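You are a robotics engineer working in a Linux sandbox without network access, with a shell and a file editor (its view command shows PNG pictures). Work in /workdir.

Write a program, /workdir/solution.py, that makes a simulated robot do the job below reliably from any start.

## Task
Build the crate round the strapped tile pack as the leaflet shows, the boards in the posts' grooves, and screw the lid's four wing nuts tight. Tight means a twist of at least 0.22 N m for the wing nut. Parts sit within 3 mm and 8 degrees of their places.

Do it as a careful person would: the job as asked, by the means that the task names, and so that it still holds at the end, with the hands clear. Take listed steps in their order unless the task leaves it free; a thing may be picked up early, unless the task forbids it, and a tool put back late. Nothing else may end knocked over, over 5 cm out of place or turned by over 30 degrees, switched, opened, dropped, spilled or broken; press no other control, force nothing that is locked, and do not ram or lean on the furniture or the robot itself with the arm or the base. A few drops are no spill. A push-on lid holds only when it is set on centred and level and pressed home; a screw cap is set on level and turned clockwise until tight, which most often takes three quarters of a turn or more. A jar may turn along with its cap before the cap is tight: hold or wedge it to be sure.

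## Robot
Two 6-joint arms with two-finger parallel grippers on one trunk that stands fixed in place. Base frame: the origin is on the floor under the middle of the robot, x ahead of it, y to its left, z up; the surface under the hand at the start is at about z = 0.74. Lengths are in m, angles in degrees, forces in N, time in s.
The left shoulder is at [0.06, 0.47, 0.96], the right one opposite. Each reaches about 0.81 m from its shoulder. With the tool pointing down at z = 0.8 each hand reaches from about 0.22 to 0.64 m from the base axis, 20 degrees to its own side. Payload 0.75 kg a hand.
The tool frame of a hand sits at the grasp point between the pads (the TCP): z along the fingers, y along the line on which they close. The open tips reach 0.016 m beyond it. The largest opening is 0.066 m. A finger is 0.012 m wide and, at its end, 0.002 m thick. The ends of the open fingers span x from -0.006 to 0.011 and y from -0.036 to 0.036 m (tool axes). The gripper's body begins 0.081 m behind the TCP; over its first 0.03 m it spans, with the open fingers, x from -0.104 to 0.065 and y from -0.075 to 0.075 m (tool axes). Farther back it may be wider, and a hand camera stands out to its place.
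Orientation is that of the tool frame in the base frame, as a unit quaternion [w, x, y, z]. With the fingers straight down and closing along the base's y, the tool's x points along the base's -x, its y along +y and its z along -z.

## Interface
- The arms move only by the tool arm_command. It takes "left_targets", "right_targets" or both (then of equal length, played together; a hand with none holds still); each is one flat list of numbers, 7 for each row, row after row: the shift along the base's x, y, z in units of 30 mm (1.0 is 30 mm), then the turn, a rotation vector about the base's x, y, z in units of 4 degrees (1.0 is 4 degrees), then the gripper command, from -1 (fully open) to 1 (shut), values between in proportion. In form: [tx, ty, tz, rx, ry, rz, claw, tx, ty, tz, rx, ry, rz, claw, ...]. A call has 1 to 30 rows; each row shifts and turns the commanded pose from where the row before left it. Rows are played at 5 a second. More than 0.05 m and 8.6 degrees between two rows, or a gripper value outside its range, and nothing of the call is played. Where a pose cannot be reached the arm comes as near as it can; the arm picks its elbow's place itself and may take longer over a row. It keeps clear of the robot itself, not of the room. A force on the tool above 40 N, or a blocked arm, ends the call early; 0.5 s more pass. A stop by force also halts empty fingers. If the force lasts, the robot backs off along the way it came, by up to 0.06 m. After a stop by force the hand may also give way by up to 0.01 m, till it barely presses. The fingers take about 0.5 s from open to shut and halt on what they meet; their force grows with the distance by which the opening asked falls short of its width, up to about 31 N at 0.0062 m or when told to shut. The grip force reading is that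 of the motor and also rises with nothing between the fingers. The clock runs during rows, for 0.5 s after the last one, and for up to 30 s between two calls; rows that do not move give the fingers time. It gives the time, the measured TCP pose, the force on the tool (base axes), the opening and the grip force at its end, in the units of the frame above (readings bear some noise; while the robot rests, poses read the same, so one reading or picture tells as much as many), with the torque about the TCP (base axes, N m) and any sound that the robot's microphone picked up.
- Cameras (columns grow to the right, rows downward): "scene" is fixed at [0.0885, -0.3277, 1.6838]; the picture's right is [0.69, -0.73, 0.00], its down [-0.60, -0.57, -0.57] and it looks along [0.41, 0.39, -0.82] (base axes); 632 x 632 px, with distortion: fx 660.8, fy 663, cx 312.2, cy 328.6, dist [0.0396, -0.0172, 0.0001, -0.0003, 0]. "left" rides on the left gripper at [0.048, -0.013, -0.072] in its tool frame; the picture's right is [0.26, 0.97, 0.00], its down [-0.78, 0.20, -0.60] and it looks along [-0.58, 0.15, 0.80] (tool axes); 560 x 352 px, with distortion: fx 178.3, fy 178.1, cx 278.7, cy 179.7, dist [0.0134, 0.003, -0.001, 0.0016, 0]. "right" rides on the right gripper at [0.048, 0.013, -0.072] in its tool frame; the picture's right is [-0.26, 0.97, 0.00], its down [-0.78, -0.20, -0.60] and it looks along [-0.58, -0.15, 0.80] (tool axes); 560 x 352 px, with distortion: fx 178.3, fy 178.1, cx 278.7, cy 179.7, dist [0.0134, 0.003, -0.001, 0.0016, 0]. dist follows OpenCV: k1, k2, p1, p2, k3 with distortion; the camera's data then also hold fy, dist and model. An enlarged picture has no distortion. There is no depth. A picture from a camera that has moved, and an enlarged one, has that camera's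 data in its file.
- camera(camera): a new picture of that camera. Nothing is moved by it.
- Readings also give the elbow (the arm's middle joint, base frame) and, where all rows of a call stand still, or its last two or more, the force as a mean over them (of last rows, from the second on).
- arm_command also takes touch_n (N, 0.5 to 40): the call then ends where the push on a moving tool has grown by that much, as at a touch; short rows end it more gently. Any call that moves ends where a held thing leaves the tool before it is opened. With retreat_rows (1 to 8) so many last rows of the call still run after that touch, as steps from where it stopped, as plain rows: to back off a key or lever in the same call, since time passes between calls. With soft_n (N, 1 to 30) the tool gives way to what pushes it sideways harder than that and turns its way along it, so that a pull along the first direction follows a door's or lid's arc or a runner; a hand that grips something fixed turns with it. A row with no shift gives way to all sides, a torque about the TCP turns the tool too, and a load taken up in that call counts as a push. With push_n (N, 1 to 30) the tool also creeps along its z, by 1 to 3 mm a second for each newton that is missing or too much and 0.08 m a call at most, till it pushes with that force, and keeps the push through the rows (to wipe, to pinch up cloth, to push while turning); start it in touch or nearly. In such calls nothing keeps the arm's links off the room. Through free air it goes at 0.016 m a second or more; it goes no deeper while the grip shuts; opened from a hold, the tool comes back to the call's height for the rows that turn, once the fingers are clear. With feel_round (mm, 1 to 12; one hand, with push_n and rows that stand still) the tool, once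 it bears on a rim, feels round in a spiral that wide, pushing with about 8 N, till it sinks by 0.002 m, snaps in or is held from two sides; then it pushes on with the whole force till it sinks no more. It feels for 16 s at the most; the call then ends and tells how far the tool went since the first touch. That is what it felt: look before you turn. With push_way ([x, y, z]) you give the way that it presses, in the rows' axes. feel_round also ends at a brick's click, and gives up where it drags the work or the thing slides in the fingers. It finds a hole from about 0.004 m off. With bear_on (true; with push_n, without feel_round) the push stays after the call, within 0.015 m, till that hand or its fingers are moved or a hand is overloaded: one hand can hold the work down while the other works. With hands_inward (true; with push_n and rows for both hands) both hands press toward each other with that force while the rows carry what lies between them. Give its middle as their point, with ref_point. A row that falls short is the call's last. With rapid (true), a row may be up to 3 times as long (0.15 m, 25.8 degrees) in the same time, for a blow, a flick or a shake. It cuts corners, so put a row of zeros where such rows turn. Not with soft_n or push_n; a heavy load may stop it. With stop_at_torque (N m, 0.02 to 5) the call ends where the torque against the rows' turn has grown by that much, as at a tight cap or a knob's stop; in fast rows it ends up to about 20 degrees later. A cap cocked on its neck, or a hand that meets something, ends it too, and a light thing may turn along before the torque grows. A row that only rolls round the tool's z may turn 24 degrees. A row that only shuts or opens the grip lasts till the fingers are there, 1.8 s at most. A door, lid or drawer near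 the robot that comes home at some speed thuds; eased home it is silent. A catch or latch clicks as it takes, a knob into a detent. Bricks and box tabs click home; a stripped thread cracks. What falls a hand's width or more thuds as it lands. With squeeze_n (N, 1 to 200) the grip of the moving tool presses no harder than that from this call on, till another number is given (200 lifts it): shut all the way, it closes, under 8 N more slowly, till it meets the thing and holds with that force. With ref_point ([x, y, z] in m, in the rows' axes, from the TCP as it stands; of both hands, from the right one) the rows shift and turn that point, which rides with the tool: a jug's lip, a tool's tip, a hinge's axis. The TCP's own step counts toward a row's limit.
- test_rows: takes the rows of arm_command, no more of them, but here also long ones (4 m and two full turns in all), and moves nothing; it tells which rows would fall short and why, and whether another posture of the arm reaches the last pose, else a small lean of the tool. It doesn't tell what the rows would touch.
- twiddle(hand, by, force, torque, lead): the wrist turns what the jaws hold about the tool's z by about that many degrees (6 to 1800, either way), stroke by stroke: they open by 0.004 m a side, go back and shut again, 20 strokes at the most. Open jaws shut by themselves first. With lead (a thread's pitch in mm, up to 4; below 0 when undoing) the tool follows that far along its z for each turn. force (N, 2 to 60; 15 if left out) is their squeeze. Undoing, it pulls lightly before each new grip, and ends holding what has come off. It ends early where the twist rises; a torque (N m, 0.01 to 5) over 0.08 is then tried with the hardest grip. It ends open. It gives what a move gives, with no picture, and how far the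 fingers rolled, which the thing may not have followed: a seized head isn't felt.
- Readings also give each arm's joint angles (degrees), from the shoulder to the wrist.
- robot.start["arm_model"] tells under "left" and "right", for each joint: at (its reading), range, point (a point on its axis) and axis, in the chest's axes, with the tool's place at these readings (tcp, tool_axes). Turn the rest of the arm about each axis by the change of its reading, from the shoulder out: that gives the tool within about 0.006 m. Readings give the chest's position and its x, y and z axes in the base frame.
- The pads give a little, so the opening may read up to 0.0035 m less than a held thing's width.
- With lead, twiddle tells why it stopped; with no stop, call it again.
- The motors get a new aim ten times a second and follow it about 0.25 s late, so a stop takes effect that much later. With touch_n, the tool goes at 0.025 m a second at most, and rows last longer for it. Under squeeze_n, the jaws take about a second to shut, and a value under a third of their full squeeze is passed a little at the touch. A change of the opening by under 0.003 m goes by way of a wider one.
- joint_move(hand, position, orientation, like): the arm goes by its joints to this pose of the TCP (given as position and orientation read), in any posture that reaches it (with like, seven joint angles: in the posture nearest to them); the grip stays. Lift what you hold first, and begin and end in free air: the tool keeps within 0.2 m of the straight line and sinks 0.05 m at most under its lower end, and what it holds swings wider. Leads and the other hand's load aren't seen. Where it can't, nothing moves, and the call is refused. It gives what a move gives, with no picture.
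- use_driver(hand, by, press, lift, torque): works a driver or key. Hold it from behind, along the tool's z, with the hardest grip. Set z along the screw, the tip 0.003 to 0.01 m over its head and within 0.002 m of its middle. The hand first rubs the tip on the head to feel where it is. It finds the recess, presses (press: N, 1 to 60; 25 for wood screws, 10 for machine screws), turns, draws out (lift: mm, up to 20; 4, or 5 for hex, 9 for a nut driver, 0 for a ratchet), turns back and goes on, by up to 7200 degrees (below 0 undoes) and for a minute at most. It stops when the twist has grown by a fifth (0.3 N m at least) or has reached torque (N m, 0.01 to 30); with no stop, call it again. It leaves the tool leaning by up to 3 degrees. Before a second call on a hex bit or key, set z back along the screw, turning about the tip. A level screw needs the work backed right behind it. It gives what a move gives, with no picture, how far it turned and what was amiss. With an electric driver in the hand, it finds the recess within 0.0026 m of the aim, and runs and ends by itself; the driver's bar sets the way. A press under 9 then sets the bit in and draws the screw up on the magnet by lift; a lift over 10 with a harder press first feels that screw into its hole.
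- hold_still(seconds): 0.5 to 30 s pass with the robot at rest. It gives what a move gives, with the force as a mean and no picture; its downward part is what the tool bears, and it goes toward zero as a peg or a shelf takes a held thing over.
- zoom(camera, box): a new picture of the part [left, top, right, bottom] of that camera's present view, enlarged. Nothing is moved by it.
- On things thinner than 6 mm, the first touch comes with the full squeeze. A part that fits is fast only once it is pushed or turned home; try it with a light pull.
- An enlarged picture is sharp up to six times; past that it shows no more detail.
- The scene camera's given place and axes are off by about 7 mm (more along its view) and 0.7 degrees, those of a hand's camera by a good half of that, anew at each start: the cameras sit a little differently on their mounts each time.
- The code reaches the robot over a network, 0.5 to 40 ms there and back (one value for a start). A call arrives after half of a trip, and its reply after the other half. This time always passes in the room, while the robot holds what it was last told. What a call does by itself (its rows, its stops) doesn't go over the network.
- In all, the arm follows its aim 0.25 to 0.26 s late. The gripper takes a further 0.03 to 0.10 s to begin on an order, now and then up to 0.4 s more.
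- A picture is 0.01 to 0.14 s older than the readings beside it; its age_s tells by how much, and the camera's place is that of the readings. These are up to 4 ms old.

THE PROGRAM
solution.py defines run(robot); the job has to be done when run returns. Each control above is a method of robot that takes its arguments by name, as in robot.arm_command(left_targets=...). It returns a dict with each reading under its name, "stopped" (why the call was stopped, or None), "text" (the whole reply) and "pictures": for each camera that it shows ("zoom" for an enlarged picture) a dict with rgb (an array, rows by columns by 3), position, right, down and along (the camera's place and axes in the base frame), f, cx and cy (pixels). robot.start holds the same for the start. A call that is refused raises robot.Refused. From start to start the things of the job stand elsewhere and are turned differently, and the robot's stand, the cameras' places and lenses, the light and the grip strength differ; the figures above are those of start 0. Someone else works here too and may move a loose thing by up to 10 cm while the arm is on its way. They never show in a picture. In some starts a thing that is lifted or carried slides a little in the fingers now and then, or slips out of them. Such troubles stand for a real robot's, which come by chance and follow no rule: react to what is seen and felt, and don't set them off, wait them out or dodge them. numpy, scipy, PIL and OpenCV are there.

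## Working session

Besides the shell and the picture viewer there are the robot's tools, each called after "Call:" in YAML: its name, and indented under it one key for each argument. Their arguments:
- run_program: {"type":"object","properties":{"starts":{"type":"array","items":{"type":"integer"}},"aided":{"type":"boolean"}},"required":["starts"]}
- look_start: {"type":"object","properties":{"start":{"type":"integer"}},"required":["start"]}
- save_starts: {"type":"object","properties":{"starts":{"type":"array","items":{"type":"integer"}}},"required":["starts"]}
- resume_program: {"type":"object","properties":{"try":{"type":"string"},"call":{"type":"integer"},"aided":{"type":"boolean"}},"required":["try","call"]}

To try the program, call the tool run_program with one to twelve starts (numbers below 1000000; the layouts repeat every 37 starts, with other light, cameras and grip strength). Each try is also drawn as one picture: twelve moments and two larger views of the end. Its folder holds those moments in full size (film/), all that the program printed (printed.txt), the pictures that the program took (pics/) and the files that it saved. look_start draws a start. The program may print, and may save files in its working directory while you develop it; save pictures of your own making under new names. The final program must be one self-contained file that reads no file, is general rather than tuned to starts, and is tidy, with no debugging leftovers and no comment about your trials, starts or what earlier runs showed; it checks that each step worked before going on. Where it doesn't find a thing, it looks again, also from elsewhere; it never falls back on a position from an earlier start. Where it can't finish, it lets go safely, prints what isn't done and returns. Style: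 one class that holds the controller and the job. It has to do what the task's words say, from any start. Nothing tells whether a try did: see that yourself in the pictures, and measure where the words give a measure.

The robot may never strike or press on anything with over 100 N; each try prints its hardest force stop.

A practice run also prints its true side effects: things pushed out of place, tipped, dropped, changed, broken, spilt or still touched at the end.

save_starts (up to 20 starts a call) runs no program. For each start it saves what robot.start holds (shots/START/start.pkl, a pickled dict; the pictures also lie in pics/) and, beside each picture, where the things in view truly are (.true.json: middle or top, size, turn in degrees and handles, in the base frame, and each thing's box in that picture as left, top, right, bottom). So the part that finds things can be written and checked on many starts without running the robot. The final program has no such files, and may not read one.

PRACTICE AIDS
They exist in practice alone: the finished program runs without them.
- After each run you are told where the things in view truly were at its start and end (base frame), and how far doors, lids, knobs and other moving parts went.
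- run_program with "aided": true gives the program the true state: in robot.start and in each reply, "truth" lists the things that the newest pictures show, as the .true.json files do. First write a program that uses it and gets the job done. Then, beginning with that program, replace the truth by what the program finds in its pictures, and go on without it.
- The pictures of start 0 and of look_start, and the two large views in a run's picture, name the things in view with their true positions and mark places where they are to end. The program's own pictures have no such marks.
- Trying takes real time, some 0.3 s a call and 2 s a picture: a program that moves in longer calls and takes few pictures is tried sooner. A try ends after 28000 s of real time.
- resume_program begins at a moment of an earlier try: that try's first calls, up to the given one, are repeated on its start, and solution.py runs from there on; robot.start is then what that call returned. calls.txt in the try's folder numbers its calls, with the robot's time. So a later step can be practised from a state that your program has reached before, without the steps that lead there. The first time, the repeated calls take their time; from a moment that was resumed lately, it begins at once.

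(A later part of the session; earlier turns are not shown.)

```bash
cd /workdir/runs; for d in 052_*; do echo "== $d"; grep TROUBLE $d/log.txt | cut -c1-140; done; wc -l /workdir/src/*.py
```

```text
== 052_start148
1349 2027s TROUBLE the nut does not get tight ['<lambda>', 'fill_seat', 'tighten', 'run_down']
1357 2038s TROUBLE the crate is not where it was ['<lambda>', 'fill_seat', 'tighten', 'measure', 'lose']
1415 2214s TROUBLE the nut does not get tight ['<lambda>', 'fill_seat', 'tighten', 'run_down']
== 052_start161
717 1028s TROUBLE the lid is not where it was ['<lambda>', 'fill_seat', 'pick', 'grasp', 'refit', 'lose']
== 052_start164
980 1393s TROUBLE the nut is not where it was ['<lambda>', 'fill_seat', 'within_grasp', 'within_grasp', 'relay', 'pick', 'grasp', 'refit', '
== 052_start166
172 211s TROUBLE the pack has slid in the fingers ['<lambda>', 'fill_seat', 'enter', 'insist_on_grip']
465 611s TROUBLE the short board has slid in the fingers ['<lambda>', 'fill_seat', 'enter', 'insist_on_grip']
840 1150s TROUBLE the nut is not where it was ['<lambda>', 'fill_seat', 'pick', 'grasp', 'refit', 'lose']
914 1253s TROUBLE the nut has slid in the fingers ['<lambda>', 'fill_seat', 'enter', 'insist_on_grip']
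== 052_start167
960 1355s TROUBLE the nut is not where it was ['<lambda>', 'fill_seat', 'pick', 'grasp', 'refit', 'lose']
== 052_start168
1385 2019s TROUBLE the nut does not get tight ['<lambda>', 'fill_seat', 'tighten', 'run_down']
1395 2032s TROUBLE the crate is not where it was ['<lambda>', 'fill_seat', 'tighten', 'measure', 'lose']
== 052_start169
853 1168s TROUBLE the nut has slid in the fingers ['<lambda>', 'fill_seat', 'enter', 'insist_on_grip']
== 052_start170
== 052_start171
658 921s TROUBLE the short board has slid in the fingers ['<lambda>', 'fill_seat', 'enter', 'insist_on_grip']
== 052_start172
== 052_start175
== 052_start184
841 1185s TROUBLE the long board is not where it was ['<lambda>', 'fill_seat', 'pick', 'grasp', 'refit', 'lose']
   176 /workdir/src/a_geometry.py
   167 /workdir/src/b_shapes.py
   349 /workdir/src/c_vision.py
   208 /workdir/src/d_room.py
   280 /workdir/src/e_control.py
   212 /workdir/src/f_look.py
   423 /workdir/src/g_handle.py
   286 /workdir/src/h_job.py
  2101 total
```

```bash
cd /workdir/src; cat h_job.py
```

```text
    # ------------------------------------------------------------ the wing nuts

    def start_nut(self, put):
        """Turns the held nut, which is pressed on its rod, into the thread and lets it go."""
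        arm, part = put.arm, put.arm.held
        self.roll(arm, STROKE_END - arm.read[5], 12 * DEG)
        self.count_seated(part, put)
        part.seat = pose(put.S[:3, 3], turn_z(yaw_of(inverse(self.base.T) @ self.tool(arm) @ arm.grip)))
        self.slack = Record(part=part, put=put, strokes=0, idle=[0.07], tight=False)
        self.let_go(arm, arm.hold.opening)

    def over_nut(self, nut, lead=0.0, latest=30 * DEG):
        """The upright tool pose that has the fingertips beside the wings, clear of the lid, and turned past them by the lead.

        Of the two such poses it is the one with the wrist less than half a turn before the latest angle.
        """
        S = self.base.T @ nut.part.seat
        T = pointing(S[:3, 3] + 0.024 * UP, yaw_of(S) - lead, 0)
        return T if latest - np.pi <= joints_for(nut.put.arm.stand, T)[5] < latest else T @ pose(R=turn_z(np.pi))

    def set_spanner(self, nut, lead, latest, shift=0.0):
        """Turns the open jaws back and closes them half way, so that they stand beside the nut's wings like a spanner.

        Returns the wrist's angle at which they will meet the wings.
        """
        arm = nut.put.arm
        for _ in range(3):
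            goal = self.over_nut(nut, lead, latest) @ pose([shift, 0, 0])
            q = joints_for(arm.stand, goal)
            self.set_gap(arm, nut.put.hold.opening)
            if not arm.aim_known:
                self.renew_aim(arm)
            self.roll(arm, q[5] - self.joints(arm)[5], 22 * DEG)
            self.come_over(arm, goal, tolerance=1.5 * MM, tries=4)
            self.send([(arm, [self.aim_for(arm, q, 0)])])
            self.set_gap(arm, SPANNER)
            if arm.gap < SPANNER + 4 * MM:
                return q[5] - lead + WING_LAG
            nut.part.seat = nut.part.seat @ pose(R=turn_z(60 * DEG))
        raise RuntimeError("the jaws do not get beside the nut's wings")

    def note_wings(self, nut, contact):
        """Keeps track of the wings, which the spanner has pushed ahead since the wrist's angle of contact."""
        nut.part.seat = nut.part.seat @ pose(R=turn_z(min(0, contact - self.joints(nut.put.arm)[5])))

    def pull_tight(self, nut):
        """Turns a nut on in small steps; returns whether the twist has got well over what is asked.

        A twist that stays a little lower counts too, since the whole crate then turns on the table.
        """
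        arm, twists = nut.put.arm, np.zeros(1)
        contact = self.set_spanner(nut, 32 * DEG, 70 * DEG, -PAD[0])
        while twists[-2:].mean() < TWIST and (twists > 0.17).sum() < 16 and len(twists) < (45 if twists.max() > 0.1 else 25):
            self.roll(arm, 2 * DEG)
            self.trace("stroke", arm, nut.put, None)
            twists = np.append(twists, arm.twist - np.median(nut.idle))
        self.note_wings(nut, contact)
        self.trace("pull", twists)
        return twists[-2:].mean() >= TWIST or np.median(twists[-7:]) > TWIST - 0.07

    def run_down(self, nut):
        """Turns a nut stroke by stroke, slowly toward the end, and pulls it tight where the twist rises."""
        arm, pulls = nut.put.arm, 0
        for _ in range(max(14 - nut.strokes, 6)):
            contact = self.set_spanner(nut, 9 * DEG, 30 * DEG)
            nut.strokes += 1
            step, torque = (16 * DEG, 0.2) if nut.strokes <= QUICK_STROKES else (3.7 * DEG, 0.14)
            stopped = self.roll(arm, STROKE_END - arm.read[5], step, stop_at_torque=torque)
            self.trace("stroke", arm, nut.put, stopped)
            self.note_wings(nut, contact)
            if not stopped and arm.twist < np.median(nut.idle) + 0.15:
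                nut.idle.append(arm.twist)
                continue
            if self.pull_tight(nut):
                return
            pulls += 1
            if pulls == 2:
                break
        raise RuntimeError("the nut does not get tight")

    def tighten(self, nut):
        """Tightens a nut that has been started on its rod, and checks that it is down on the lid."""
        put, arm, spread = nut.put, nut.put.arm, spread_of(1, 3, 0.5, 12)
        if nut.strokes or apart(self.tool(arm), self.over_nut(nut))[0] > 0.025:
            arm.claw = claw_for(put.hold.opening)
            self.attend(put, *(raised(self.over_nut(nut), height) for height in (0.035, 0)))
            if self.measure(put, nut.part, spread)[0].score < 0.12 and nut.strokes > 18:
                self.slack = None
                self.lose(nut.part, "the nut is not on its rod")
        if not nut.tight:
            self.run_down(nut)
            nut.tight = True
            self.set_gap(arm, put.hold.opening)
            self.slide(arm, raised(self.tool(arm), 0.035), 0.008)
        nut.tight = self.sits(put, nut.part, spread) or nut.strokes > QUICK_STROKES
        if not nut.tight:
            raise RuntimeError("the nut is not down on the lid")
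        nut.part.place, self.slack = put.seat, None

    # ------------------------------------------------------------ sliding the base into reach

    def ways_to_station(self):
        """Paths along the table that end with all rods of the base in reach from straight above, the best first."""
        start = np.array([*self.base.T[:2, 3], yaw_of(self.base.T)])
        steps = np.stack(np.meshgrid(np.arange(-36, 7), np.arange(-26, 27), np.arange(-20, 21), indexing="ij"), axis=-1)
        places, first = (start + steps * [0.01, 0.01, 5 * DEG]).reshape(-1, 3), np.flatnonzero(~steps.any(-1))[0]
        small = [part for part in self.loose if part.kind in ("post", "nut")]
        room = room_map(without(self.things(self.base), *small), 0)
        rim = np.array([point for point in footprint(BASE) if (np.abs(point) > BASE.high[:2] - MM).any()])
        rooms = np.concatenate([looked_up(room, spread_on_table(some, rim)).min(1) for some in np.array_split(places, 20)])
        overhang = self.front - spread_on_table(places, BASE.corners)[..., 0].min(1)
        allowed = (rooms > min(0.006, rooms[first] - MM)) & (overhang < max(0.022, overhang[first] + MM))
        tolls = np.where(allowed, 0.03 + 1e-5 / (rooms + MM) ** 2, np.inf)
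        costs, before = cheapest_paths(tolls.reshape(steps.shape[:3]), first)
        shoulders = np.array([arm.stand[:2, 3] for arm in self.arms])
        rods = np.linalg.norm(spread_on_table(places, BASE.rods)[:, :, None] - shoulders, axis=3).min(2).max(1)
        middle = np.linalg.norm(places[:, None, :2] - shoulders, axis=2).max(1)
        costs += np.maximum(rods - 0.5, 0) ** 2 * 500 + np.maximum(rods - 0.535, 0) ** 2 * 4000
        costs += np.maximum(middle - 0.56, 0) * 15 + 0.04 / (rooms + 0.01)
        costs += np.maximum(overhang, 0) * 20 + np.abs(places[:, 2] - start[2]) * 0.5 + np.where(rods < 0.564, 0, np.inf)
        costs[first] -= 1.5
        ways = []
        for last in np.argsort(costs)[:300]:
            cells = [last]
            while before[cells[0]] >= 0:
                cells.insert(0, before[cells[0]])
            swept = spread_on_table(places[cells[1:]], rim)
            hits = [part for part in small if np.linalg.norm(swept - part.T[:2, 3], axis=2).min(initial=1) < 0.036]
            ways.append(Record(cost=costs[last] + 0.5 * len(hits), path=[on_table(*place) for place in places[cells]], hits=hits))
        return easiest_first(ways)

    def pinches_for(self, path):
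        """For each arm a hold on a rod of the base, and the joint angles with which it follows the path; or None.

        Where the tools cannot turn as far as the base does, the rods turn between the fingers.
        """
        heights, own_heights = height_map(self.things(), ROOMY), height_map([self.base], ROOMY)
        holds = [way for arm in self.arms for way in easiest_first(
            Record(arm=arm, hold=hold, cost=self.take_effort(arm, hold, path[0], heights)) for hold in ROD_HOLDS)]
        for lag in (0, 0.5, 1):
            ways = {arm.hand: [] for arm in self.arms}
            for way in holds:
                rod, stand = pose([*way.hold.corner, 0]), way.arm.stand
                poses = [T @ rod @ pose(R=turn_z(lag * yaw_of(inverse(T) @ path[0]))) @ inverse(rod) @ way.hold.G for T in path]
                way.joints = [joints_for(stand, T) for T in poses]
                if (all(map(within_reach, way.joints)) and self.reach(way.arm, raised(poses[-1], 0.04)) is not None
                        and all(rise_to_clear(own_heights, apply(path[0] @ inverse(T), arm_points(stand, q, way.hold.opening))) < 0
                                for T, q in zip(path[::-3], way.joints[::-3]))):
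                    way.balls = [arm_balls(stand, q) for q in way.joints[:1] + way.joints[::-3]]
                    ways[way.arm.hand].append(way)
            for left, right in sorted(itertools.product(*ways.values()), key=lambda pair: pair[0].cost + pair[1].cost):
                if left.hold.corner != right.hold.corner and all(room_between(a, b) > 0.02 for a, b in zip(left.balls, right.balls)):
                    return left, right
        return None

    def slide_base(self, path, pinches):
        """Takes the base by two of its rods and slides it along the path."""
        for k, way in enumerate(pinches):
            self.hover(way.arm, self.base, way.hold, other_yields=k == 0)
        for way in pinches:
            self.grasp(way.arm, self.base, way.hold)
        self.follow(*((way.arm, way.joints[1:]) for way in pinches), learn=0)
        self.base.T = path[-1]
        for way in pinches:
            self.set_gap(way.arm, way.hold.opening)
        for way in pinches:
            self.slide(way.arm, raised(self.tool(way.arm), 0.04), 0.008)
        for way in pinches:
            self.refit(way.arm, self.base)

    def bring_base(self):
        """Slides the base to where the hands can work on all of it, and first stands aside what it would hit or hem in."""
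        for way in self.ways_to_station()[::10]:
            pinches = len(way.path) > 1 and self.pinches_for(way.path)
            if pinches is not None:
                break
        else:
            raise RuntimeError("there is no way to bring the base into reach")
        self.trace("station", way, pinches)
        crate = Record(shape=CRATE, T=way.path[-1])
        taken = [crate, *(Record(shape=BASE, T=T) for T in way.path)]
        later = [part for part in without(self.loose, *way.hits) if part.kind not in ("pack", "post")]
        parts = way.hits + [part for part in later if self.tightness(part, [crate, *self.fixtures]) > self.tightness(part, self.fixtures)]
        while parts:
            self.make_room(parts, taken)
            parts = without(parts, self.relay(self.easiest_relay(self.takeable(parts), taken=taken)))
        if pinches:
            self.slide_base(way.path, pinches)

    # ------------------------------------------------------------ the job

    def free_seats(self, seats):
        return without(seats, *(part.place for part in self.seated))

    def within_grasp(self, parts, puts):
        """A plan to take one of the parts straight to a seat; first stands one elsewhere if that makes it much easier."""
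        for _ in range(3):
            options = self.takeable(parts)
            plan = self.direct_plan(options, puts)
            detour = self.easiest_relay(options, puts, limit=plan.take.cost + plan.put.cost - 0.5 if plan else np.inf)
            if plan and not detour:
                return plan
            leaning = [Record(arm=puts[0].arm, hold=hold, cost=hold.cost) for hold in HOLDS[parts[0].kind] if hold.tilt in (30, 60)]
            parts = [self.relay(detour or self.easiest_relay(options, leaning) or self.cleared_relay(options, puts))]
        raise RuntimeError("the %s is out of reach" % parts[0].kind)

    def fill_seat(self, seats):
        """Puts one part into one of the seats."""
        if not self.slack:
            seats = [seat for seat in seats if seat.kind == seats[0].kind]
            parts = [part for part in self.loose if part.kind == seats[0].kind]
            self.make_room(parts)
            puts = self.ways_to_seat(seats)
            if not puts:
                raise RuntimeError("no %s can be brought to its place" % seats[0].kind)
            plan = self.within_grasp(parts, puts)
            self.trace("plan", plan)
            self.pick(plan.take.arm, plan.part, plan.take.hold)
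            self.approach(plan.put)
            goal = self.enter(plan.put)
            if plan.part.kind != "nut":
                return self.let_down(plan.put, goal)
            self.start_nut(plan.put)
        return self.tighten(self.slack)

    def prepare(self):
        self.scan_for_base()
        self.learn_arms()

    def put_away(self, arm):
        """Stands the held part on a free spot."""
        self.rise(arm)
        hold = Record(**{**vars(arm.hold), "G": raised(standing_hold(arm), 0.008)})
        plan = self.relay_plan(arm.held, [Record(arm=arm, hold=hold, cost=0)], self.things())
        if plan is None:
            raise RuntimeError("there is no room to put the %s down" % arm.held.kind)
        self.set_down(arm, plan.T)

    def recover(self):
        """Empties the hands and looks for what is lost. Fingers that carry no part open before anything moves."""
        for arm in self.arms:
            if arm.claw == 1 and not arm.held:
                self.set_gap(arm, arm.gap + 0.02)
        if self.lost is self.base:
            self.find_crate()
        for arm in self.arms:
            if arm.held:
                self.put_away(arm)
        if self.lost:
            self.search()

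    def persist(self, step):
        """Takes a step. Where it goes wrong, recovers and takes it anew."""
        for _ in range(5):
            try:
                self.recover()
                return step()
            except (RuntimeError, ValueError, self.robot.Refused) as error:
                self.trace("trouble", error)
                trouble = error
        raise RuntimeError(trouble)

    def stand_clear(self):
        for arm in self.arms:
            self.park(arm)

    def build(self):
        """Does the whole job, or else stops safely and tells what is not done."""
        try:
            for step in (self.prepare, self.survey, self.find_front, self.bring_base):
                self.persist(step)
            for _, seats in STEPS:
                while self.free_seats(seats):
                    self.persist(lambda: self.fill_seat(self.free_seats(seats)))
        except RuntimeError as error:
            print("Not done: %s, because %s." % (", ".join(name for name, seats in STEPS if self.free_seats(seats)), error))
        self.lost = None
        try:
            self.persist(self.stand_clear)
        except RuntimeError as error:
            print("The hands are not parked, because %s." % error)


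def run(robot):
    CrateBuilder(robot).build()
```

```bash
cd /workdir/runs; for d in 052_*; do echo "== $d"; grep " pull " $d/log.txt | awk '{n=NF; printf "%s(%d):", $1, NF-3; for(i=n-3;i<=n;i++) printf " %s",$i; printf " | "}'; echo; done
```

```text
== 052_start148
1021(16): 29 28 32 36 | 1179(13): 24 31 30 35 | 1455(18): 2 6 38 56 | 1589(13): 11 24 34 33 | 
== 052_start161
904(15): 20 24 30 35 | 1055(16): 1 20 33 37 | 1206(15): 25 26 34 41 | 1351(11): 28 25 33 33 | 
== 052_start164
971(16): -3 13 30 45 | 1137(15): 27 23 31 34 | 1299(16): 7 20 32 44 | 1450(16): 27 30 30 36 | 
== 052_start166
1050(15): 7 16 33 39 | 1199(16): 5 6 22 54 | 1358(21): -3 8 28 50 | 1512(15): 14 18 33 38 | 
== 052_start167
951(17): 22 32 27 39 | 1082(10): 12 26 34 36 | 1236(19): -2 5 27 41 | 1389(17): 21 21 41 49 | 
== 052_start168
933(14): 1 18 32 46 | 1058(12): 8 19 31 35 | 1193(13): 26 26 31 37 | 1361(24): 3 0 3 1 | 1431(10): 4 13 35 37 | 
== 052_start169
997(13): -3 9 30 43 | 1131(14): 21 24 32 35 | 1291(13): 31 24 35 35 | 1445(14): 6 24 37 49 | 
== 052_start170
950(9): 1 19 36 45 | 1081(19): -10 20 40 41 | 1238(19): 2 14 38 48 | 1437(16): 2 14 35 49 | 
== 052_start171
996(16): 25 28 35 35 | 1137(13): 2 23 41 43 | 1288(15): 25 26 32 32 | 1437(16): 0 20 35 45 | 
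== 052_start172
1075(20): 1 15 25 45 | 1249(13): 25 29 33 39 | 1402(14): 24 26 31 38 | 1574(14): -4 13 37 49 | 
== 052_start175
972(21): 26 26 30 41 | 1102(12): 28 32 31 39 | 1227(14): 13 27 31 36 | 1386(20): 2 10 33 49 | 
== 052_start184
1123(17): 24 30 32 34 | 1306(16): 29 30 34 38 | 1504(14): 25 28 32 36 | 1678(14): 25 24 34 37 | 
```

```bash
cd /workdir/runs; awk '$1>=1318 && $1<=1400' 052_start168/log.txt | cut -c1-230 | head -110
```

```text
1319 1897s   over [[-1.3 -1.   1.8]] [ 0.  -0.1 -0. ]
1320 1898s   over [[1.9 0.4 3. ]] [0.  0.4 0. ]
1321 1900s   over [[ 0.2  1.3 -1.9]] [ 0.3  0.  -0. ]
1325 1915s stroke [ 0.6  1.2 27.2] q5 144 twist 0.10 gap 22.0 Fo [-0.2, 0.1, 0.1] 
1328 1921s   over [[ 1.  -0.8  1.6]] [-0.6  0.1  0.3]
1331 1928s stopped stopped in row 19 (left hand): the torque grew by the amount asked; the commanded pose is now the measured one
1331 1928s stroke [ 0.4 -1.8 22.2] q5 -12 twist 0.02 gap 21.9 Fo [0.4, -0.5, -0.4] stopped in row 19 (left hand): the torque grew by the amount
1335 1932s   over [[ 0.6  0.8 -2.2]] [ 0.1 -0.6 -0.6]
1338 1934s stroke [ 2.4 -0.8 30.3] q5 -26 twist 0.01 gap 21.5 Fo [0.1, -0.2, -0.6] 
1339 1935s stroke [ 2.4 -0.8 30.3] q5 -25 twist 0.03 gap 21.5 Fo [0.1, -0.4, -0.1] 
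1340 1936s stroke [ 2.5 -0.9 30.4] q5 -23 twist 0.04 gap 21.5 Fo [-0.6, -0.1, -0.5] 
1341 1937s stroke [ 2.5 -0.9 30.4] q5 -21 twist 0.03 gap 21.5 Fo [0.1, -0.1, -0.4] 
1342 1937s stroke [ 2.5 -1.  30.4] q5 -19 twist 0.02 gap 21.5 Fo [0.1, 0.1, -0.7] 
1343 1938s stroke [ 2.5 -1.  30.4] q5 -17 twist 0.03 gap 21.5 Fo [-0.3, 0.1, -0.7] 
1344 1939s stroke [ 2.6 -1.  30.5] q5 -15 twist 0.05 gap 21.5 Fo [0.2, 0.4, 0.6] 
1345 1940s stroke [ 2.6 -1.  30.5] q5 -13 twist 0.05 gap 21.5 Fo [-0.8, -0.3, 1.5] 
1346 1940s stroke [ 2.7 -1.2 30.5] q5 -11 twist 0.06 gap 21.6 Fo [0.2, 0.2, -0.2] 
1347 1941s stroke [ 2.8 -1.6 30.4] q5 -9 twist 0.09 gap 22.2 Fo [0.4, 0.0, -0.8] 
1348 1942s stroke [ 2.2 -2.1 31.3] q5 -7 twist 0.06 gap 22.2 Fo [0.4, -0.2, -0.5] 
1349 1943s stroke [-0.2 -3.6 32. ] q5 -5 twist 0.03 gap 21.1 Fo [0.4, 0.3, -0.1] 
1350 1944s stroke [-0.3 -3.5 31.9] q5 -3 twist 0.04 gap 21.1 Fo [0.3, 0.2, 0.0] 
1351 1944s stroke [-0.4 -3.6 31.9] q5 -1 twist 0.06 gap 21.1 Fo [0.3, -0.2, 0.4] 
1352 1945s stroke [-0.6 -3.6 31.8] q5 2 twist 0.05 gap 21.0 Fo [-0.3, 0.0, 0.0] 
1353 1946s stroke [-0.8 -3.6 31.5] q5 3 twist 0.02 gap 21.0 Fo [-0.1, 0.2, -0.3] 
1354 1947s stroke [-0.8 -3.4 31.5] q5 5 twist 0.13 gap 20.9 Fo [0.4, 0.0, -1.7] 
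1355 1947s stroke [-1.2 -3.8 31.5] q5 8 twist 0.06 gap 21.0 Fo [0.5, 0.0, 0.8] 
1356 1948s stroke [-1.3 -4.  31.6] q5 9 twist 0.10 gap 21.4 Fo [-0.2, 0.5, -0.5] 
1357 1949s stroke [-1.4 -4.  31.7] q5 11 twist 0.09 gap 21.5 Fo [-0.8, -0.2, -0.2] 
1358 1950s stroke [-1.4 -4.4 31.8] q5 13 twist 0.10 gap 21.9 Fo [-0.6, 0.0, 0.1] 
1359 1950s stroke [-1.6 -4.7 31.8] q5 15 twist 0.07 gap 21.9 Fo [0.4, 1.3, -0.3] 
1360 1951s stroke [-1.6 -5.5 31.9] q5 17 twist 0.10 gap 22.0 Fo [0.1, 0.2, 0.5] 
1361 1952s stroke [-1.5 -5.9 31.8] q5 19 twist 0.08 gap 22.0 Fo [0.3, 0.8, 0.3] 
1361 1952s pull -6 -4 -3 -4 -5 -4 -2 -2 -1 2 -1 -4 -3 -1 -2 -5 6 -1 3 2 3 0 3 1
1364 1955s   over [[-0.3 -0.2 -2.9]] [0.3 0.3 0.2]
1368 1970s stroke [ 1.9  0.4 28.2] q5 144 twist 0.01 gap 22.1 Fo [0.1, 0.5, 0.3] 
1371 1976s   over [[-2. -3. -6.]] [-0.4 -0.4 -0. ]
1372 1977s   over [[-0.2 -1.   1.8]] [ 0.1 -0.1 -0.4]
1376 1996s stroke [12.4  4.3 28. ] q5 144 twist 0.14 gap 20.7 Fo [0.5, -0.1, 0.6] 
1379 2001s   over [[ 2.6  5.5 -2.9]] [0.8 0.2 0.6]
1380 2003s   over [[ 3.3  1.2 -3. ]] [0.2 0.3 0.3]
1381 2005s   over [[-0.5  0.3 -2.9]] [ 0.3 -0.3 -0.1]
1385 2019s stroke [ 2.5  2.5 24.4] q5 145 twist 0.03 gap 21.3 Fo [0.5, -0.1, -0.2] 
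1385 2019s TROUBLE the nut does not get tight ['<lambda>', 'fill_seat', 'tighten', 'run_down']
1395 2032s measure [0. 0. 0.][ 0. -0.  0.] 0.00/4 | [-0.1  0.   5.7][-0. -0.  7.] 0.02/460 | [ 0.1  0.5 -0.5][-0.5  0.   0. ] 0.21/763 cam [0. 0. 0.][0. 0. 0.]
1395 2032s TROUBLE the crate is not where it was ['<lambda>', 'fill_seat', 'tighten', 'measure', 'lose']
1398 2040s refit base [ -0.4 -18.6   0.7][ 0.3 -0.  -9.7] 0.49/0.37/1327
```

```bash
cd /workdir/src; cat e_control.py
```

```text
# ---------------------------------------------------------------- the controller and the job

class CrateBuilder:
    """Controls the two arms and builds the crate. Poses are true ones in the base frame, unless named as read.

    A step that goes wrong raises RuntimeError; the job then looks again and takes the step anew.
    """

    def __init__(self, robot):
        self.robot = robot
        self.arms = []
        for hand in HANDS:
            read = reading_pose(robot.start, hand)
            mount = inverse(read) @ picture_pose(robot.start["pictures"][hand])
            self.arms.append(Record(hand=hand, side=np.sign(SHOULDER[hand][1]), stand=pose(SHOULDER[hand]),
                                    offsets=np.zeros(6), stated_mount=mount, mount=mount, aim=read, aim_known=False,
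                                    trim=np.zeros(6), claw=-1.0, held=None, grip=None, hold=None))
        self.arms[0].other, self.arms[1].other = self.arms[::-1]
        self.lenses = robot.start["pictures"]
        self.chance = np.random.default_rng(0)
        self.sightings = []
        self.base = Record(kind="base", shape=BASE, T=None)
        self.front = None
        self.lost = None
        self.slack = None
        self.seated = []
        self.loose = []
        self.mishaps = []
        self.fixtures = [Record(shape=PLATE, T=pose())]
        self.note(robot.start)

    # ------------------------------------------------------------ readings and plain motion

    def note(self, reply):
        """Takes in the readings of a reply."""
        for arm in self.arms:
            arm.read = reading_joints(reply, arm.hand)
            arm.gap = reply[arm.hand + "_finger_gap"]
            arm.twist = -self.tool(arm)[:3, 2] @ reply[arm.hand + "_ft_torque"]
        return reply

    @staticmethod
    def joints(arm):
        return arm.read + arm.offsets

    def tool(self, arm):
        return tool_at(arm.stand, self.joints(arm))

    def send(self, moves, turn_limit=8.4 * DEG, **options):
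        """Plays lists of aims, in read poses, for one or both arms, and returns why the robot stopped, if it did.

        At a stop the robot drops the aims of both arms.
        """
        arms = [arm for arm, _ in moves]
        last, steps = [arm.aim for arm in arms], []
        for k in range(max(len(aims) for _, aims in moves)):
            goals = [aims[min(k, len(aims) - 1)] for _, aims in moves]
            distance, angle = np.max([apart(a, b) for a, b in zip(last, goals)], axis=0)
            parts = int(max(distance / 0.049, angle / turn_limit)) + 1
            steps += [[between(a, b, (i + 1) / parts) for a, b in zip(last, goals)] for i in range(parts)]
            last = goals
        for first in range(0, len(steps), 30):
            targets = {arm.hand + "_targets": [] for arm in arms}
            for step in steps[first:first + 30]:
                for arm, T in zip(arms, step):
                    turn = rotation_vector(T[:3, :3] @ arm.aim[:3, :3].T)
                    targets[arm.hand + "_targets"] += np.r_[(T - arm.aim)[:3, 3] / 0.03, turn / (4 * DEG), arm.claw].tolist()
                    arm.aim = T
            stopped = self.note(self.robot.arm_command(**targets, **options))["stopped"]
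            if stopped:
                self.trace("stopped", stopped)
                for arm in self.arms:
                    arm.aim, arm.aim_known = self.aim_for(arm, self.joints(arm), 0), False
                return stopped
        return None

    @staticmethod
    def aim_for(arm, q, ways):
        """The aim that brings the joints to q when each comes there the given way."""
        sag, play = sag_and_play(q)
        return tool_at(pose(SHOULDER[arm.hand]), q - arm.offsets + arm.trim + sag + ways * play)

    def renew_aim(self, arm):
        """Sets the robot's aim outright, in free air, so that it is known again. Where that is refused, the estimate stays."""
        aim = self.aim_for(arm, self.joints(arm), 0)
        turn = rotation_vector(aim[:3, :3])
        half = np.linalg.norm(turn) / 2
        with contextlib.suppress(self.robot.Refused):
            self.note(self.robot.joint_move(hand=arm.hand, position=aim[:3, 3].tolist(),
                                            orientation=np.r_[np.cos(half), unit(turn) * np.sin(half)].tolist(),
                                            like=np.insert(arm.read * JOINT_SIGNS[arm.hand] / DEG, 2, 0).tolist()))
            arm.aim, arm.aim_known = aim, True

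    def follow(self, *paths, learn=0.5, **options):
        """Moves arms along paths of joint angles, with the aim led ahead against friction."""
        moves = []
        for arm, path in paths:
            path = np.vstack([self.joints(arm), path])
            steps = np.diff(path, axis=0)
            ways = np.sign(steps) * (np.abs(steps).sum(0) > 0.05 * DEG)
            for k in range(1, len(ways)):
                ways[k] = np.where(ways[k] == 0, ways[k - 1], ways[k])
            moves.append((arm, [self.aim_for(arm, q, way) for q, way in zip(path, np.vstack([ways[:1], ways]))]))
        stopped = self.send(moves, **options)
        for arm, path in paths:
            if not stopped and arm.aim_known:
                arm.trim += learn * np.clip(path[-1] - self.joints(arm), -2 * DEG, 2 * DEG)
        return stopped

    def straight_path(self, arm, goal, step=0.025, start=None):
        start = self.tool(arm) if start is None else start
        distance, angle = apart(start, goal)
        count = int(np.ceil(max(distance / step, angle / (6.5 * DEG), 1e-3)))
        return [joints_for(arm.stand, between(start, goal, (k + 1) / count)) for k in range(count)]

    @staticmethod
    def joint_path(arm, start, goal, step):
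        poses = [tool_at(arm.stand, q) for q in np.linspace(start, goal, 9)]
        distance, angle = np.max([apart(a, b) for a, b in zip(poses, poses[1:])], axis=0) * 8
        return list(np.linspace(start, goal, int(np.ceil(max(distance, angle * 0.32, abs(goal - start)[2] * 0.25) / step)) + 1)[1:])

    def slide(self, arm, goal, step=0.004, learn=0.0):
        """Moves the tool straight to a near goal; returns how far above it the tool has stayed."""
        self.follow((arm, self.straight_path(arm, goal, step)), learn=learn)
        return (self.tool(arm) - goal)[2, 3]

    def come_over(self, arm, goal, points=((0, 0, 0),), tolerance=0.6 * MM, tries=10):
        """Comes down on the goal in free air, again and again, until the tool's points are on their plumb lines.

        Each time every joint first backs off through its play, so that it answers to a small correction.
        """
        distance, angle = apart(self.tool(arm), goal)
        if distance > 0.015 or angle > 2 * DEG:
            self.slide(arm, raised(goal, 0.009), 0.012, 0.8)
        trim, misses = arm.trim.copy(), 0
        for attempt in range(tries):
            stop = raised(goal, 0.003 * (attempt == 0 and distance > 0.008))
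            q = joints_for(arm.stand, stop)
            way = q - joints_for(arm.stand, raised(stop, 0.005))
            ways = np.where(np.abs(way) > 0.02 * DEG, np.sign(way), 1)
            way = ways * np.maximum(np.abs(way), 0.12 * DEG)
            cycle = ((1, -1), (1.6, -1.1), (1.6, -1.1), (1.6, 0.8), (0.8, 1), (0, 1))
            stopped = self.send([(arm, [self.aim_for(arm, q - back * way, lead * ways) for back, lead in cycle])])
            errors, allowed = apply(goal, points) - apply(self.tool(arm), points), tolerance * (1 + attempt / tries)
            misses += bool(stopped) or np.abs(errors).max() > 0.012
            if misses > 3:
                arm.trim = trim
                raise RuntimeError("the %s arm has met something" % arm.hand)
            if stopped:
                self.renew_aim(arm)
                continue
            arm.trim += np.clip(q - self.joints(arm), -2 * DEG, 2 * DEG) * max(0.35, 1 / (1 + attempt))
            self.trace("over", errors, pose_change(inverse(goal) @ self.tool(arm))[3:])
            if np.hypot(*errors.T[:2]).max() < allowed and np.abs(errors[:, 2]).max() < 1.5 * MM + allowed:
                return

    def set_gap(self, arm, gap, **options):
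        arm.claw = claw_for(gap)
        self.send([(arm, [arm.aim])], **options)

    def roll(self, arm, angle, step=8 * DEG, **options):
        """Turns the tool about its own axis; returns why the robot stopped, if it did."""
        step = step if arm.aim_known else min(step, 8 * DEG)
        angles = np.linspace(0, angle, int(abs(angle) / step) + 2)[1:]
        return self.send([(arm, [arm.aim @ pose(R=turn_z(a)) for a in angles])], 23 * DEG, **options)

    # ------------------------------------------------------------ moving among the things on the table

    def things(self, *left_out):
        """All that is known to stand on the table, but for the given things and those in a hand."""
        crate = [] if self.base.T is None else [self.base, *built_on(self.base.T, self.seated)]
        return without(crate + self.fixtures + self.loose, *left_out, *(arm.held for arm in self.arms))

    @staticmethod
    def reach(arm, T):
        q = joints_for(arm.stand, T)
        return q if within_reach(q) else None

    @staticmethod
    def load_points(arm):
        return None if arm.held is None else apply(arm.grip, arm.held.shape.points)

    def lifted(self, arm, q, height):
        """Joint angles that have the tool that much higher: straight up while the elbow stays bent, then by the shoulder."""
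        T = tool_at(arm.stand, q)
        for straight in np.linspace(height, 0, 7):
            higher = self.reach(arm, raised(T, straight)) if straight else q.copy()
            if higher is not None and (higher[2] > BENT or not straight):
                higher[1] -= (height - straight) / max(np.hypot(*(T - arm.stand)[:2, 3]), 0.2)
                return higher

    def rise(self, arm):
        """Goes straight up until the hand and its load are well above all that stands near, or the other arm is in the way."""
        start = self.joints(arm)
        height = rise_to_clear(height_map(self.things(), WIDE), arm_points(arm.stand, start, arm.gap, self.load_points(arm)))
        if height > 0:
            path = (self.lifted(arm, start, h) for h in np.linspace(0, height + 0.004, int(height / 0.012) + 3)[1:])
            path = list(itertools.takewhile(lambda q: self.keeps_apart(arm, q), path))
            if path:
                self.follow((arm, path), learn=0)

    def keeps_apart(self, arm, q, least=0.008):
        """Whether the arm with these joint angles has that much room from the other one, or else hardly less than now."""
        others = arm_balls(arm.other.stand, self.joints(arm.other))
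        now, then = (room_between(arm_balls(arm.stand, angles), others) for angles in (self.joints(arm), q))
        return then > min(least, now - 0.005)

    def route(self, arm, end, least=0.008):
        """Joint angles by way of which the arm gets past the other arm and over the things, and down to the end; or None."""
        start, load, heights = self.joints(arm), self.load_points(arm), height_map(self.things(), WIDE)
        ends = [(q, arm_points(arm.stand, q, arm.gap, load)) for q in (start, end)]
        near = apart(tool_at(arm.stand, start), tool_at(arm.stand, end))[0] < 0.06
        for level in [0] * int(near) + list(np.arange(0.86, 1.1, 0.03)):
            rises = [max(0, level - points[:, 2].min(), rise_to_clear(heights, points)) for _, points in ends]
            high = [self.lifted(arm, q, rise) for (q, _), rise in zip(ends, rises)]
            corners = [start, *high, *(self.lifted(arm, end, h) for h in np.arange(rises[1] - 0.04, 0.01, -0.04)), end]
            legs = [self.joint_path(arm, a, b, 0.014) for a, b in zip(corners, corners[1:])]
            if (all(rise_to_clear(heights, arm_points(arm.stand, q, arm.gap, load)) < (-0.02 if level else 0.004) for q in legs[1])
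                    and all(self.keeps_apart(arm, q, least) for leg in legs for q in leg)):
                return corners
        return None

    def travel(self, arm, goal, other_yields=True):
        """Takes the tool to a goal in free air. The joints' friction can set off the force stop; it then goes on more slowly."""
        column = swept_balls(arm, [raised(goal, height) for height in (-0.06, 0, 0.06)])
        if other_yields and room_between(column, arm_balls(arm.other.stand, self.joints(arm.other))) < 0.025:
            self.send_away(arm.other)
        for step in (0.018, 0.014, 0.01, 0.01, 0.01) if burdened(arm) else (0.028 if arm.held else 0.04, 0.018, 0.012):
            self.rise(arm)
            if not arm.aim_known:
                self.renew_aim(arm)
            end = joints_for(arm.stand, goal)
            corners = self.route(arm, end)
            if corners is None and other_yields:
                self.send_away(arm.other)
            for least in (0.008, 0, -0.006, -0.012):
                corners = corners or self.route(arm, end, least)
            if corners is None:
                raise RuntimeError("no free way for the %s arm" % arm.hand)
            legs = [self.joint_path(arm, a, b, step) for a, b in zip(corners, corners[1:])]
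            path = [q for leg in legs if leg for q in leg + leg[-1:]]
            if not path or not self.follow((arm, path)):
                return
            if arm.held:
                self.load(arm)
            if end[2] - self.joints(arm)[2] > 10 * DEG:
                self.tuck_in(arm)
        raise RuntimeError("the %s arm was stopped on its way" % arm.hand)

    def tuck_in(self, arm):
        """Bends a stretched arm one joint at a time, since friction in shoulder and elbow at once reads as a great force."""
        heights = height_map(self.things(), WIDE)
        for change in np.array([(0, -8, 0, 0, 8, 0), (0, 0, 12, 0, -12, 0)]) * DEG:
            if not arm.aim_known:
                self.renew_aim(arm)
            q = self.joints(arm) + change
            points = arm_points(arm.stand, q, arm.gap, self.load_points(arm))
            if within_reach(q) and self.keeps_apart(arm, q) and rise_to_clear(heights, points) < 0.01:
                self.follow((arm, self.joint_path(arm, self.joints(arm), q, 0.012)), learn=0)

    @staticmethod
    def parking_pose(arm):
        return pointing([0.3, 0.5 * arm.side, 1.08], 7 * DEG * arm.side, 0)

    def parked(self, arm):
        return apart(self.tool(arm), self.parking_pose(arm))[0] < 0.05

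    def park(self, arm, **options):
        if not self.parked(arm):
            self.travel(arm, self.parking_pose(arm), **options)

    def send_away(self, arm):
        """Parks an arm that is in the other one's way, if need be after the other one."""
        try:
            self.park(arm, other_yields=False)
        except RuntimeError:
            self.park(arm.other, other_yields=False)
            self.park(arm, other_yields=False)
```

```bash
cd /workdir/dev; grep -n "stroke" -A8 devc.py | head -40; sed -n 1,60p ../src/a_geometry.py; grep -n "WING\|SPANNER\|STROKE\|TWIST\|^PAD" ../src/*.py | head -20
```

```text
62:        elif tag=='stroke':
63:            arm,put,st=a; c.say('stroke',f1((c.tool(arm)[:3,3]-apply(c.base.T,put.S[:3,3]))/MM),'q5 %.0f twist %.2f gap %.1f'%(arm.read[5]/DEG,arm.twist,arm.gap/MM),'Fo',c.robot.last[arm.other.hand+'_contact_force'],(st or '')[:60])
64-        elif tag=='trouble':
65-            import traceback; c.say('TROUBLE',a[0],[f.name for f in traceback.extract_tb(a[0].__traceback__)][1:],loud=True)
66-        else: c.say(tag,*a)
67-def begin(robot,cls=Dev):
68-    if robot.start['time']>0: return load(cls,robot,open('/workdir/dev/resume.txt').read().strip())
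69-    return cls(Counting(robot))
"""Builds the tile crate with two soft arms, guided by the hand cameras."""
import contextlib
import functools
import itertools
from types import SimpleNamespace as Record

import cv2
import numpy as np
from scipy.sparse import coo_matrix, csgraph

MM = 0.001
DEG = np.pi / 180
UP = np.array([0.0, 0.0, 1.0])
TABLE = 0.74
HANDS = ("left", "right")
WORK_AREA = np.array([[0.15, -0.7], [0.88, 0.78]])

SHOULDER = {"left": np.array([0.06, 0.47, 0.96]), "right": np.array([0.06, -0.47, 0.96])}
JOINT_SIGNS = {"left": np.array([-1, 1, 1, -1, 1, -1]), "right": np.ones(6)}
UPPER_ARM, FOREARM, HAND_LENGTH, ARM_BEND = 0.30585, 0.3, 0.1997, np.arctan2(0.05955, 0.3)
JOINT_LOW = np.array([-150, -95, 28, -120, 15, -166]) * DEG
JOINT_HIGH = np.array([150, 66, 165, 120, 120, 166]) * DEG
BENT = 42 * DEG


# ---------------------------------------------------------------- poses and arm kinematics

def rotation(vector):
    return cv2.Rodrigues(np.asarray(vector, float))[0]


def rotation_vector(R):
    """Rotation vector of R, exact also for very small turns."""
    v = np.array([R[2, 1] - R[1, 2], R[0, 2] - R[2, 0], R[1, 0] - R[0, 1]]) / 2
    return v if np.linalg.norm(v) < 1e-3 and np.trace(R) > 0 else cv2.Rodrigues(R)[0].ravel()


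def turn_y(a):
    c, s = np.cos(a), np.sin(a)
    return np.array([[c, 0, s], [0, 1, 0], [-s, 0, c]])


def turn_z(a):
    c, s = np.cos(a), np.sin(a)
    return np.array([[c, -s, 0], [s, c, 0], [0, 0, 1]])


def pose(place=(0, 0, 0), R=None):
    T = np.eye(4)
    T[:3, 3] = place
    if R is not None:
        T[:3, :3] = R
    return T


def inverse(T):
    return pose(-T[:3, :3].T @ T[:3, 3], T[:3, :3].T)


def apply(T, points):
../src/d_room.py:12:PAD = np.array([2, 0, 8]) * MM
../src/d_room.py:14:STROKE_END = 145 * DEG
../src/d_room.py:15:TWIST = 0.32
../src/d_room.py:16:SPANNER, WING_LAG = 21.5 * MM, 49 * DEG
../src/d_room.py:17:QUICK_STROKES = 9
../src/h_job.py:7:        self.roll(arm, STROKE_END - arm.read[5], 12 * DEG)
../src/h_job.py:37:            self.set_gap(arm, SPANNER)
../src/h_job.py:38:            if arm.gap < SPANNER + 4 * MM:
../src/h_job.py:39:                return q[5] - lead + WING_LAG
../src/h_job.py:54:        while twists[-2:].mean() < TWIST and (twists > 0.17).sum() < 16 and len(twists) < (45 if twists.max() > 0.1 else 25):
../src/h_job.py:60:        return twists[-2:].mean() >= TWIST or np.median(twists[-7:]) > TWIST - 0.07
../src/h_job.py:68:            step, torque = (16 * DEG, 0.2) if nut.strokes <= QUICK_STROKES else (3.7 * DEG, 0.14)
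../src/h_job.py:69:            stopped = self.roll(arm, STROKE_END - arm.read[5], step, stop_at_torque=torque)
../src/h_job.py:96:        nut.tight = self.sits(put, nut.part, spread) or nut.strokes > QUICK_STROKES
```

```bash
cd /workdir/dev; cat > st_z.py <<'E'
import re,glob,sys,numpy as np
for d in sorted(glob.glob('/workdir/runs/%s_*'%sys.argv[1])):
    L=open(d+'/log.txt').read().split('\n')
    seq=[];out=[]
    for l in L:
        m=re.match(r'(\d+) \d+s stroke \[\s*(\S+)\s+(\S+)\s+(\S+)\s*\] q5 (\S+) twist (\S+) gap (\S+)',l)
        if m: seq.append([float(x) for x in m.groups()])
        elif ' pull ' in l:
            n=len(l.split())-3
            a=np.array(seq); s=a[:-n]; p=a[-n:]
            out.append('run z %s | pull z %.0f-%.0f xy %.1f'%(' '.join('%.0f'%z for z in s[:,3]),p[0,3],p[-1,3],np.hypot(*(p[0,1:3]))))
            seq=[]
    print(d[-12:]); print('\n'.join('   '+o for o in out))
E
python3 st_z.py 052
```

```text
052_start148
   run z 23 20 23 24 21 22 23 23 22 24 23 | pull z 26-25 xy 2.3
   run z 24 24 26 23 27 24 18 24 23 22 28 | pull z 24-25 xy 0.1
   run z 23 24 26 24 26 24 25 23 25 24 24 23 26 25 27 27 27 27 27 28 26 | pull z 24-24 xy 1.1
   run z 24 30 19 23 22 26 21 22 27 26 22 | pull z 27-26 xy 3.0
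052_start161
   run z 25 24 26 25 23 26 26 26 24 26 25 | pull z 24-26 xy 1.6
   run z 24 26 24 25 22 26 22 27 24 24 27 | pull z 24-27 xy 1.8
   run z 24 24 22 22 23 24 23 23 23 22 24 | pull z 27-27 xy 2.4
   run z 25 25 21 25 24 23 24 26 24 24 27 | pull z 24-24 xy 2.6
052_start164
   run z 24 28 24 26 22 24 22 23 22 24 23 | pull z 23-24 xy 2.2
   run z 26 25 24 21 23 24 21 21 20 22 26 | pull z 26-29 xy 1.9
   run z 25 24 24 24 25 24 24 24 25 23 24 | pull z 24-25 xy 0.8
   run z 25 22 24 24 24 22 23 23 25 23 22 | pull z 25-24 xy 1.7
052_start166
   run z 20 25 18 21 21 20 22 25 23 20 28 | pull z 24-22 xy 0.7
   run z 25 22 21 21 25 24 21 21 23 25 24 | pull z 23-24 xy 1.7
   run z 24 24 24 25 21 24 24 26 24 21 25 | pull z 23-26 xy 0.3
   run z 24 26 27 25 28 22 25 25 24 24 27 | pull z 26-26 xy 2.2
052_start167
   run z 26 21 22 22 28 21 20 21 23 26 25 | pull z 21-22 xy 1.1
   run z 22 26 27 26 22 24 26 25 26 26 28 | pull z 21-22 xy 2.3
   run z 26 26 23 27 21 24 26 22 26 27 24 | pull z 24-24 xy 1.7
   run z 24 24 24 25 22 24 25 24 25 24 22 | pull z 25-26 xy 2.1
052_start168
   run z 25 25 22 24 24 23 27 26 27 21 28 | pull z 22-22 xy 2.6
   run z 24 22 22 23 25 25 23 26 20 24 24 | pull z 24-23 xy 3.1
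   run z 20 22 21 24 27 21 24 24 22 24 28 | pull z 26-26 xy 2.1
   run z 27 24 28 29 24 24 18 29 21 27 22 | pull z 30-32 xy 2.5
   run z 28 28 24 28 | pull z 27-26 xy 3.8
052_start169
   run z 26 25 25 25 29 26 28 28 28 27 24 | pull z 22-23 xy 2.0
   run z 23 22 22 21 26 26 26 18 25 22 23 | pull z 23-22 xy 2.5
   run z 23 26 24 25 25 24 25 22 24 24 26 | pull z 24-25 xy 2.8
   run z 27 20 24 23 22 26 29 24 23 27 29 | pull z 23-24 xy 1.8
052_start170
   run z 24 25 26 26 26 21 27 23 25 23 27 | pull z 21-22 xy 1.3
   run z 25 26 25 24 26 28 24 27 22 26 24 | pull z 23-23 xy 2.3
   run z 23 23 23 24 23 22 22 27 20 23 24 | pull z 24-24 xy 2.4
   run z 24 23 24 27 19 21 24 25 23 28 22 | pull z 24-24 xy 2.0
052_start171
   run z 24 22 22 20 21 18 20 28 18 23 21 | pull z 26-24 xy 2.3
   run z 27 24 30 22 30 22 24 24 23 29 25 | pull z 26-27 xy 2.2
   run z 23 25 26 25 23 24 23 26 25 22 24 | pull z 30-28 xy 3.4
   run z 26 24 24 25 22 24 25 24 24 25 23 | pull z 25-25 xy 2.7
052_start172
   run z 19 22 22 24 29 28 28 21 26 29 22 | pull z 22-24 xy 1.6
   run z 25 22 23 24 23 25 23 26 25 26 27 | pull z 23-23 xy 1.7
   run z 26 25 26 21 26 29 28 24 29 25 25 | pull z 22-20 xy 3.8
   run z 24 24 22 24 23 24 24 23 25 25 25 | pull z 24-25 xy 1.0
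052_start175
   run z 22 24 24 25 22 25 26 28 25 26 24 | pull z 25-24 xy 2.2
   run z 23 24 22 24 24 23 24 23 24 26 28 | pull z 21-22 xy 1.4
   run z 20 27 23 29 19 30 24 26 23 26 25 | pull z 27-28 xy 1.9
   run z 24 22 25 26 23 23 24 24 24 20 27 | pull z 24-25 xy 2.4
052_start184
   run z 26 23 23 23 23 24 24 22 23 23 26 | pull z 23-24 xy 1.7
   run z 22 22 30 19 30 21 26 22 24 27 26 | pull z 18-20 xy 1.5
   run z 24 24 25 25 22 26 24 25 23 24 24 | pull z 25-25 xy 2.7
   run z 24 26 23 22 27 26 23 25 26 24 27 | pull z 25-25 xy 2.2
```

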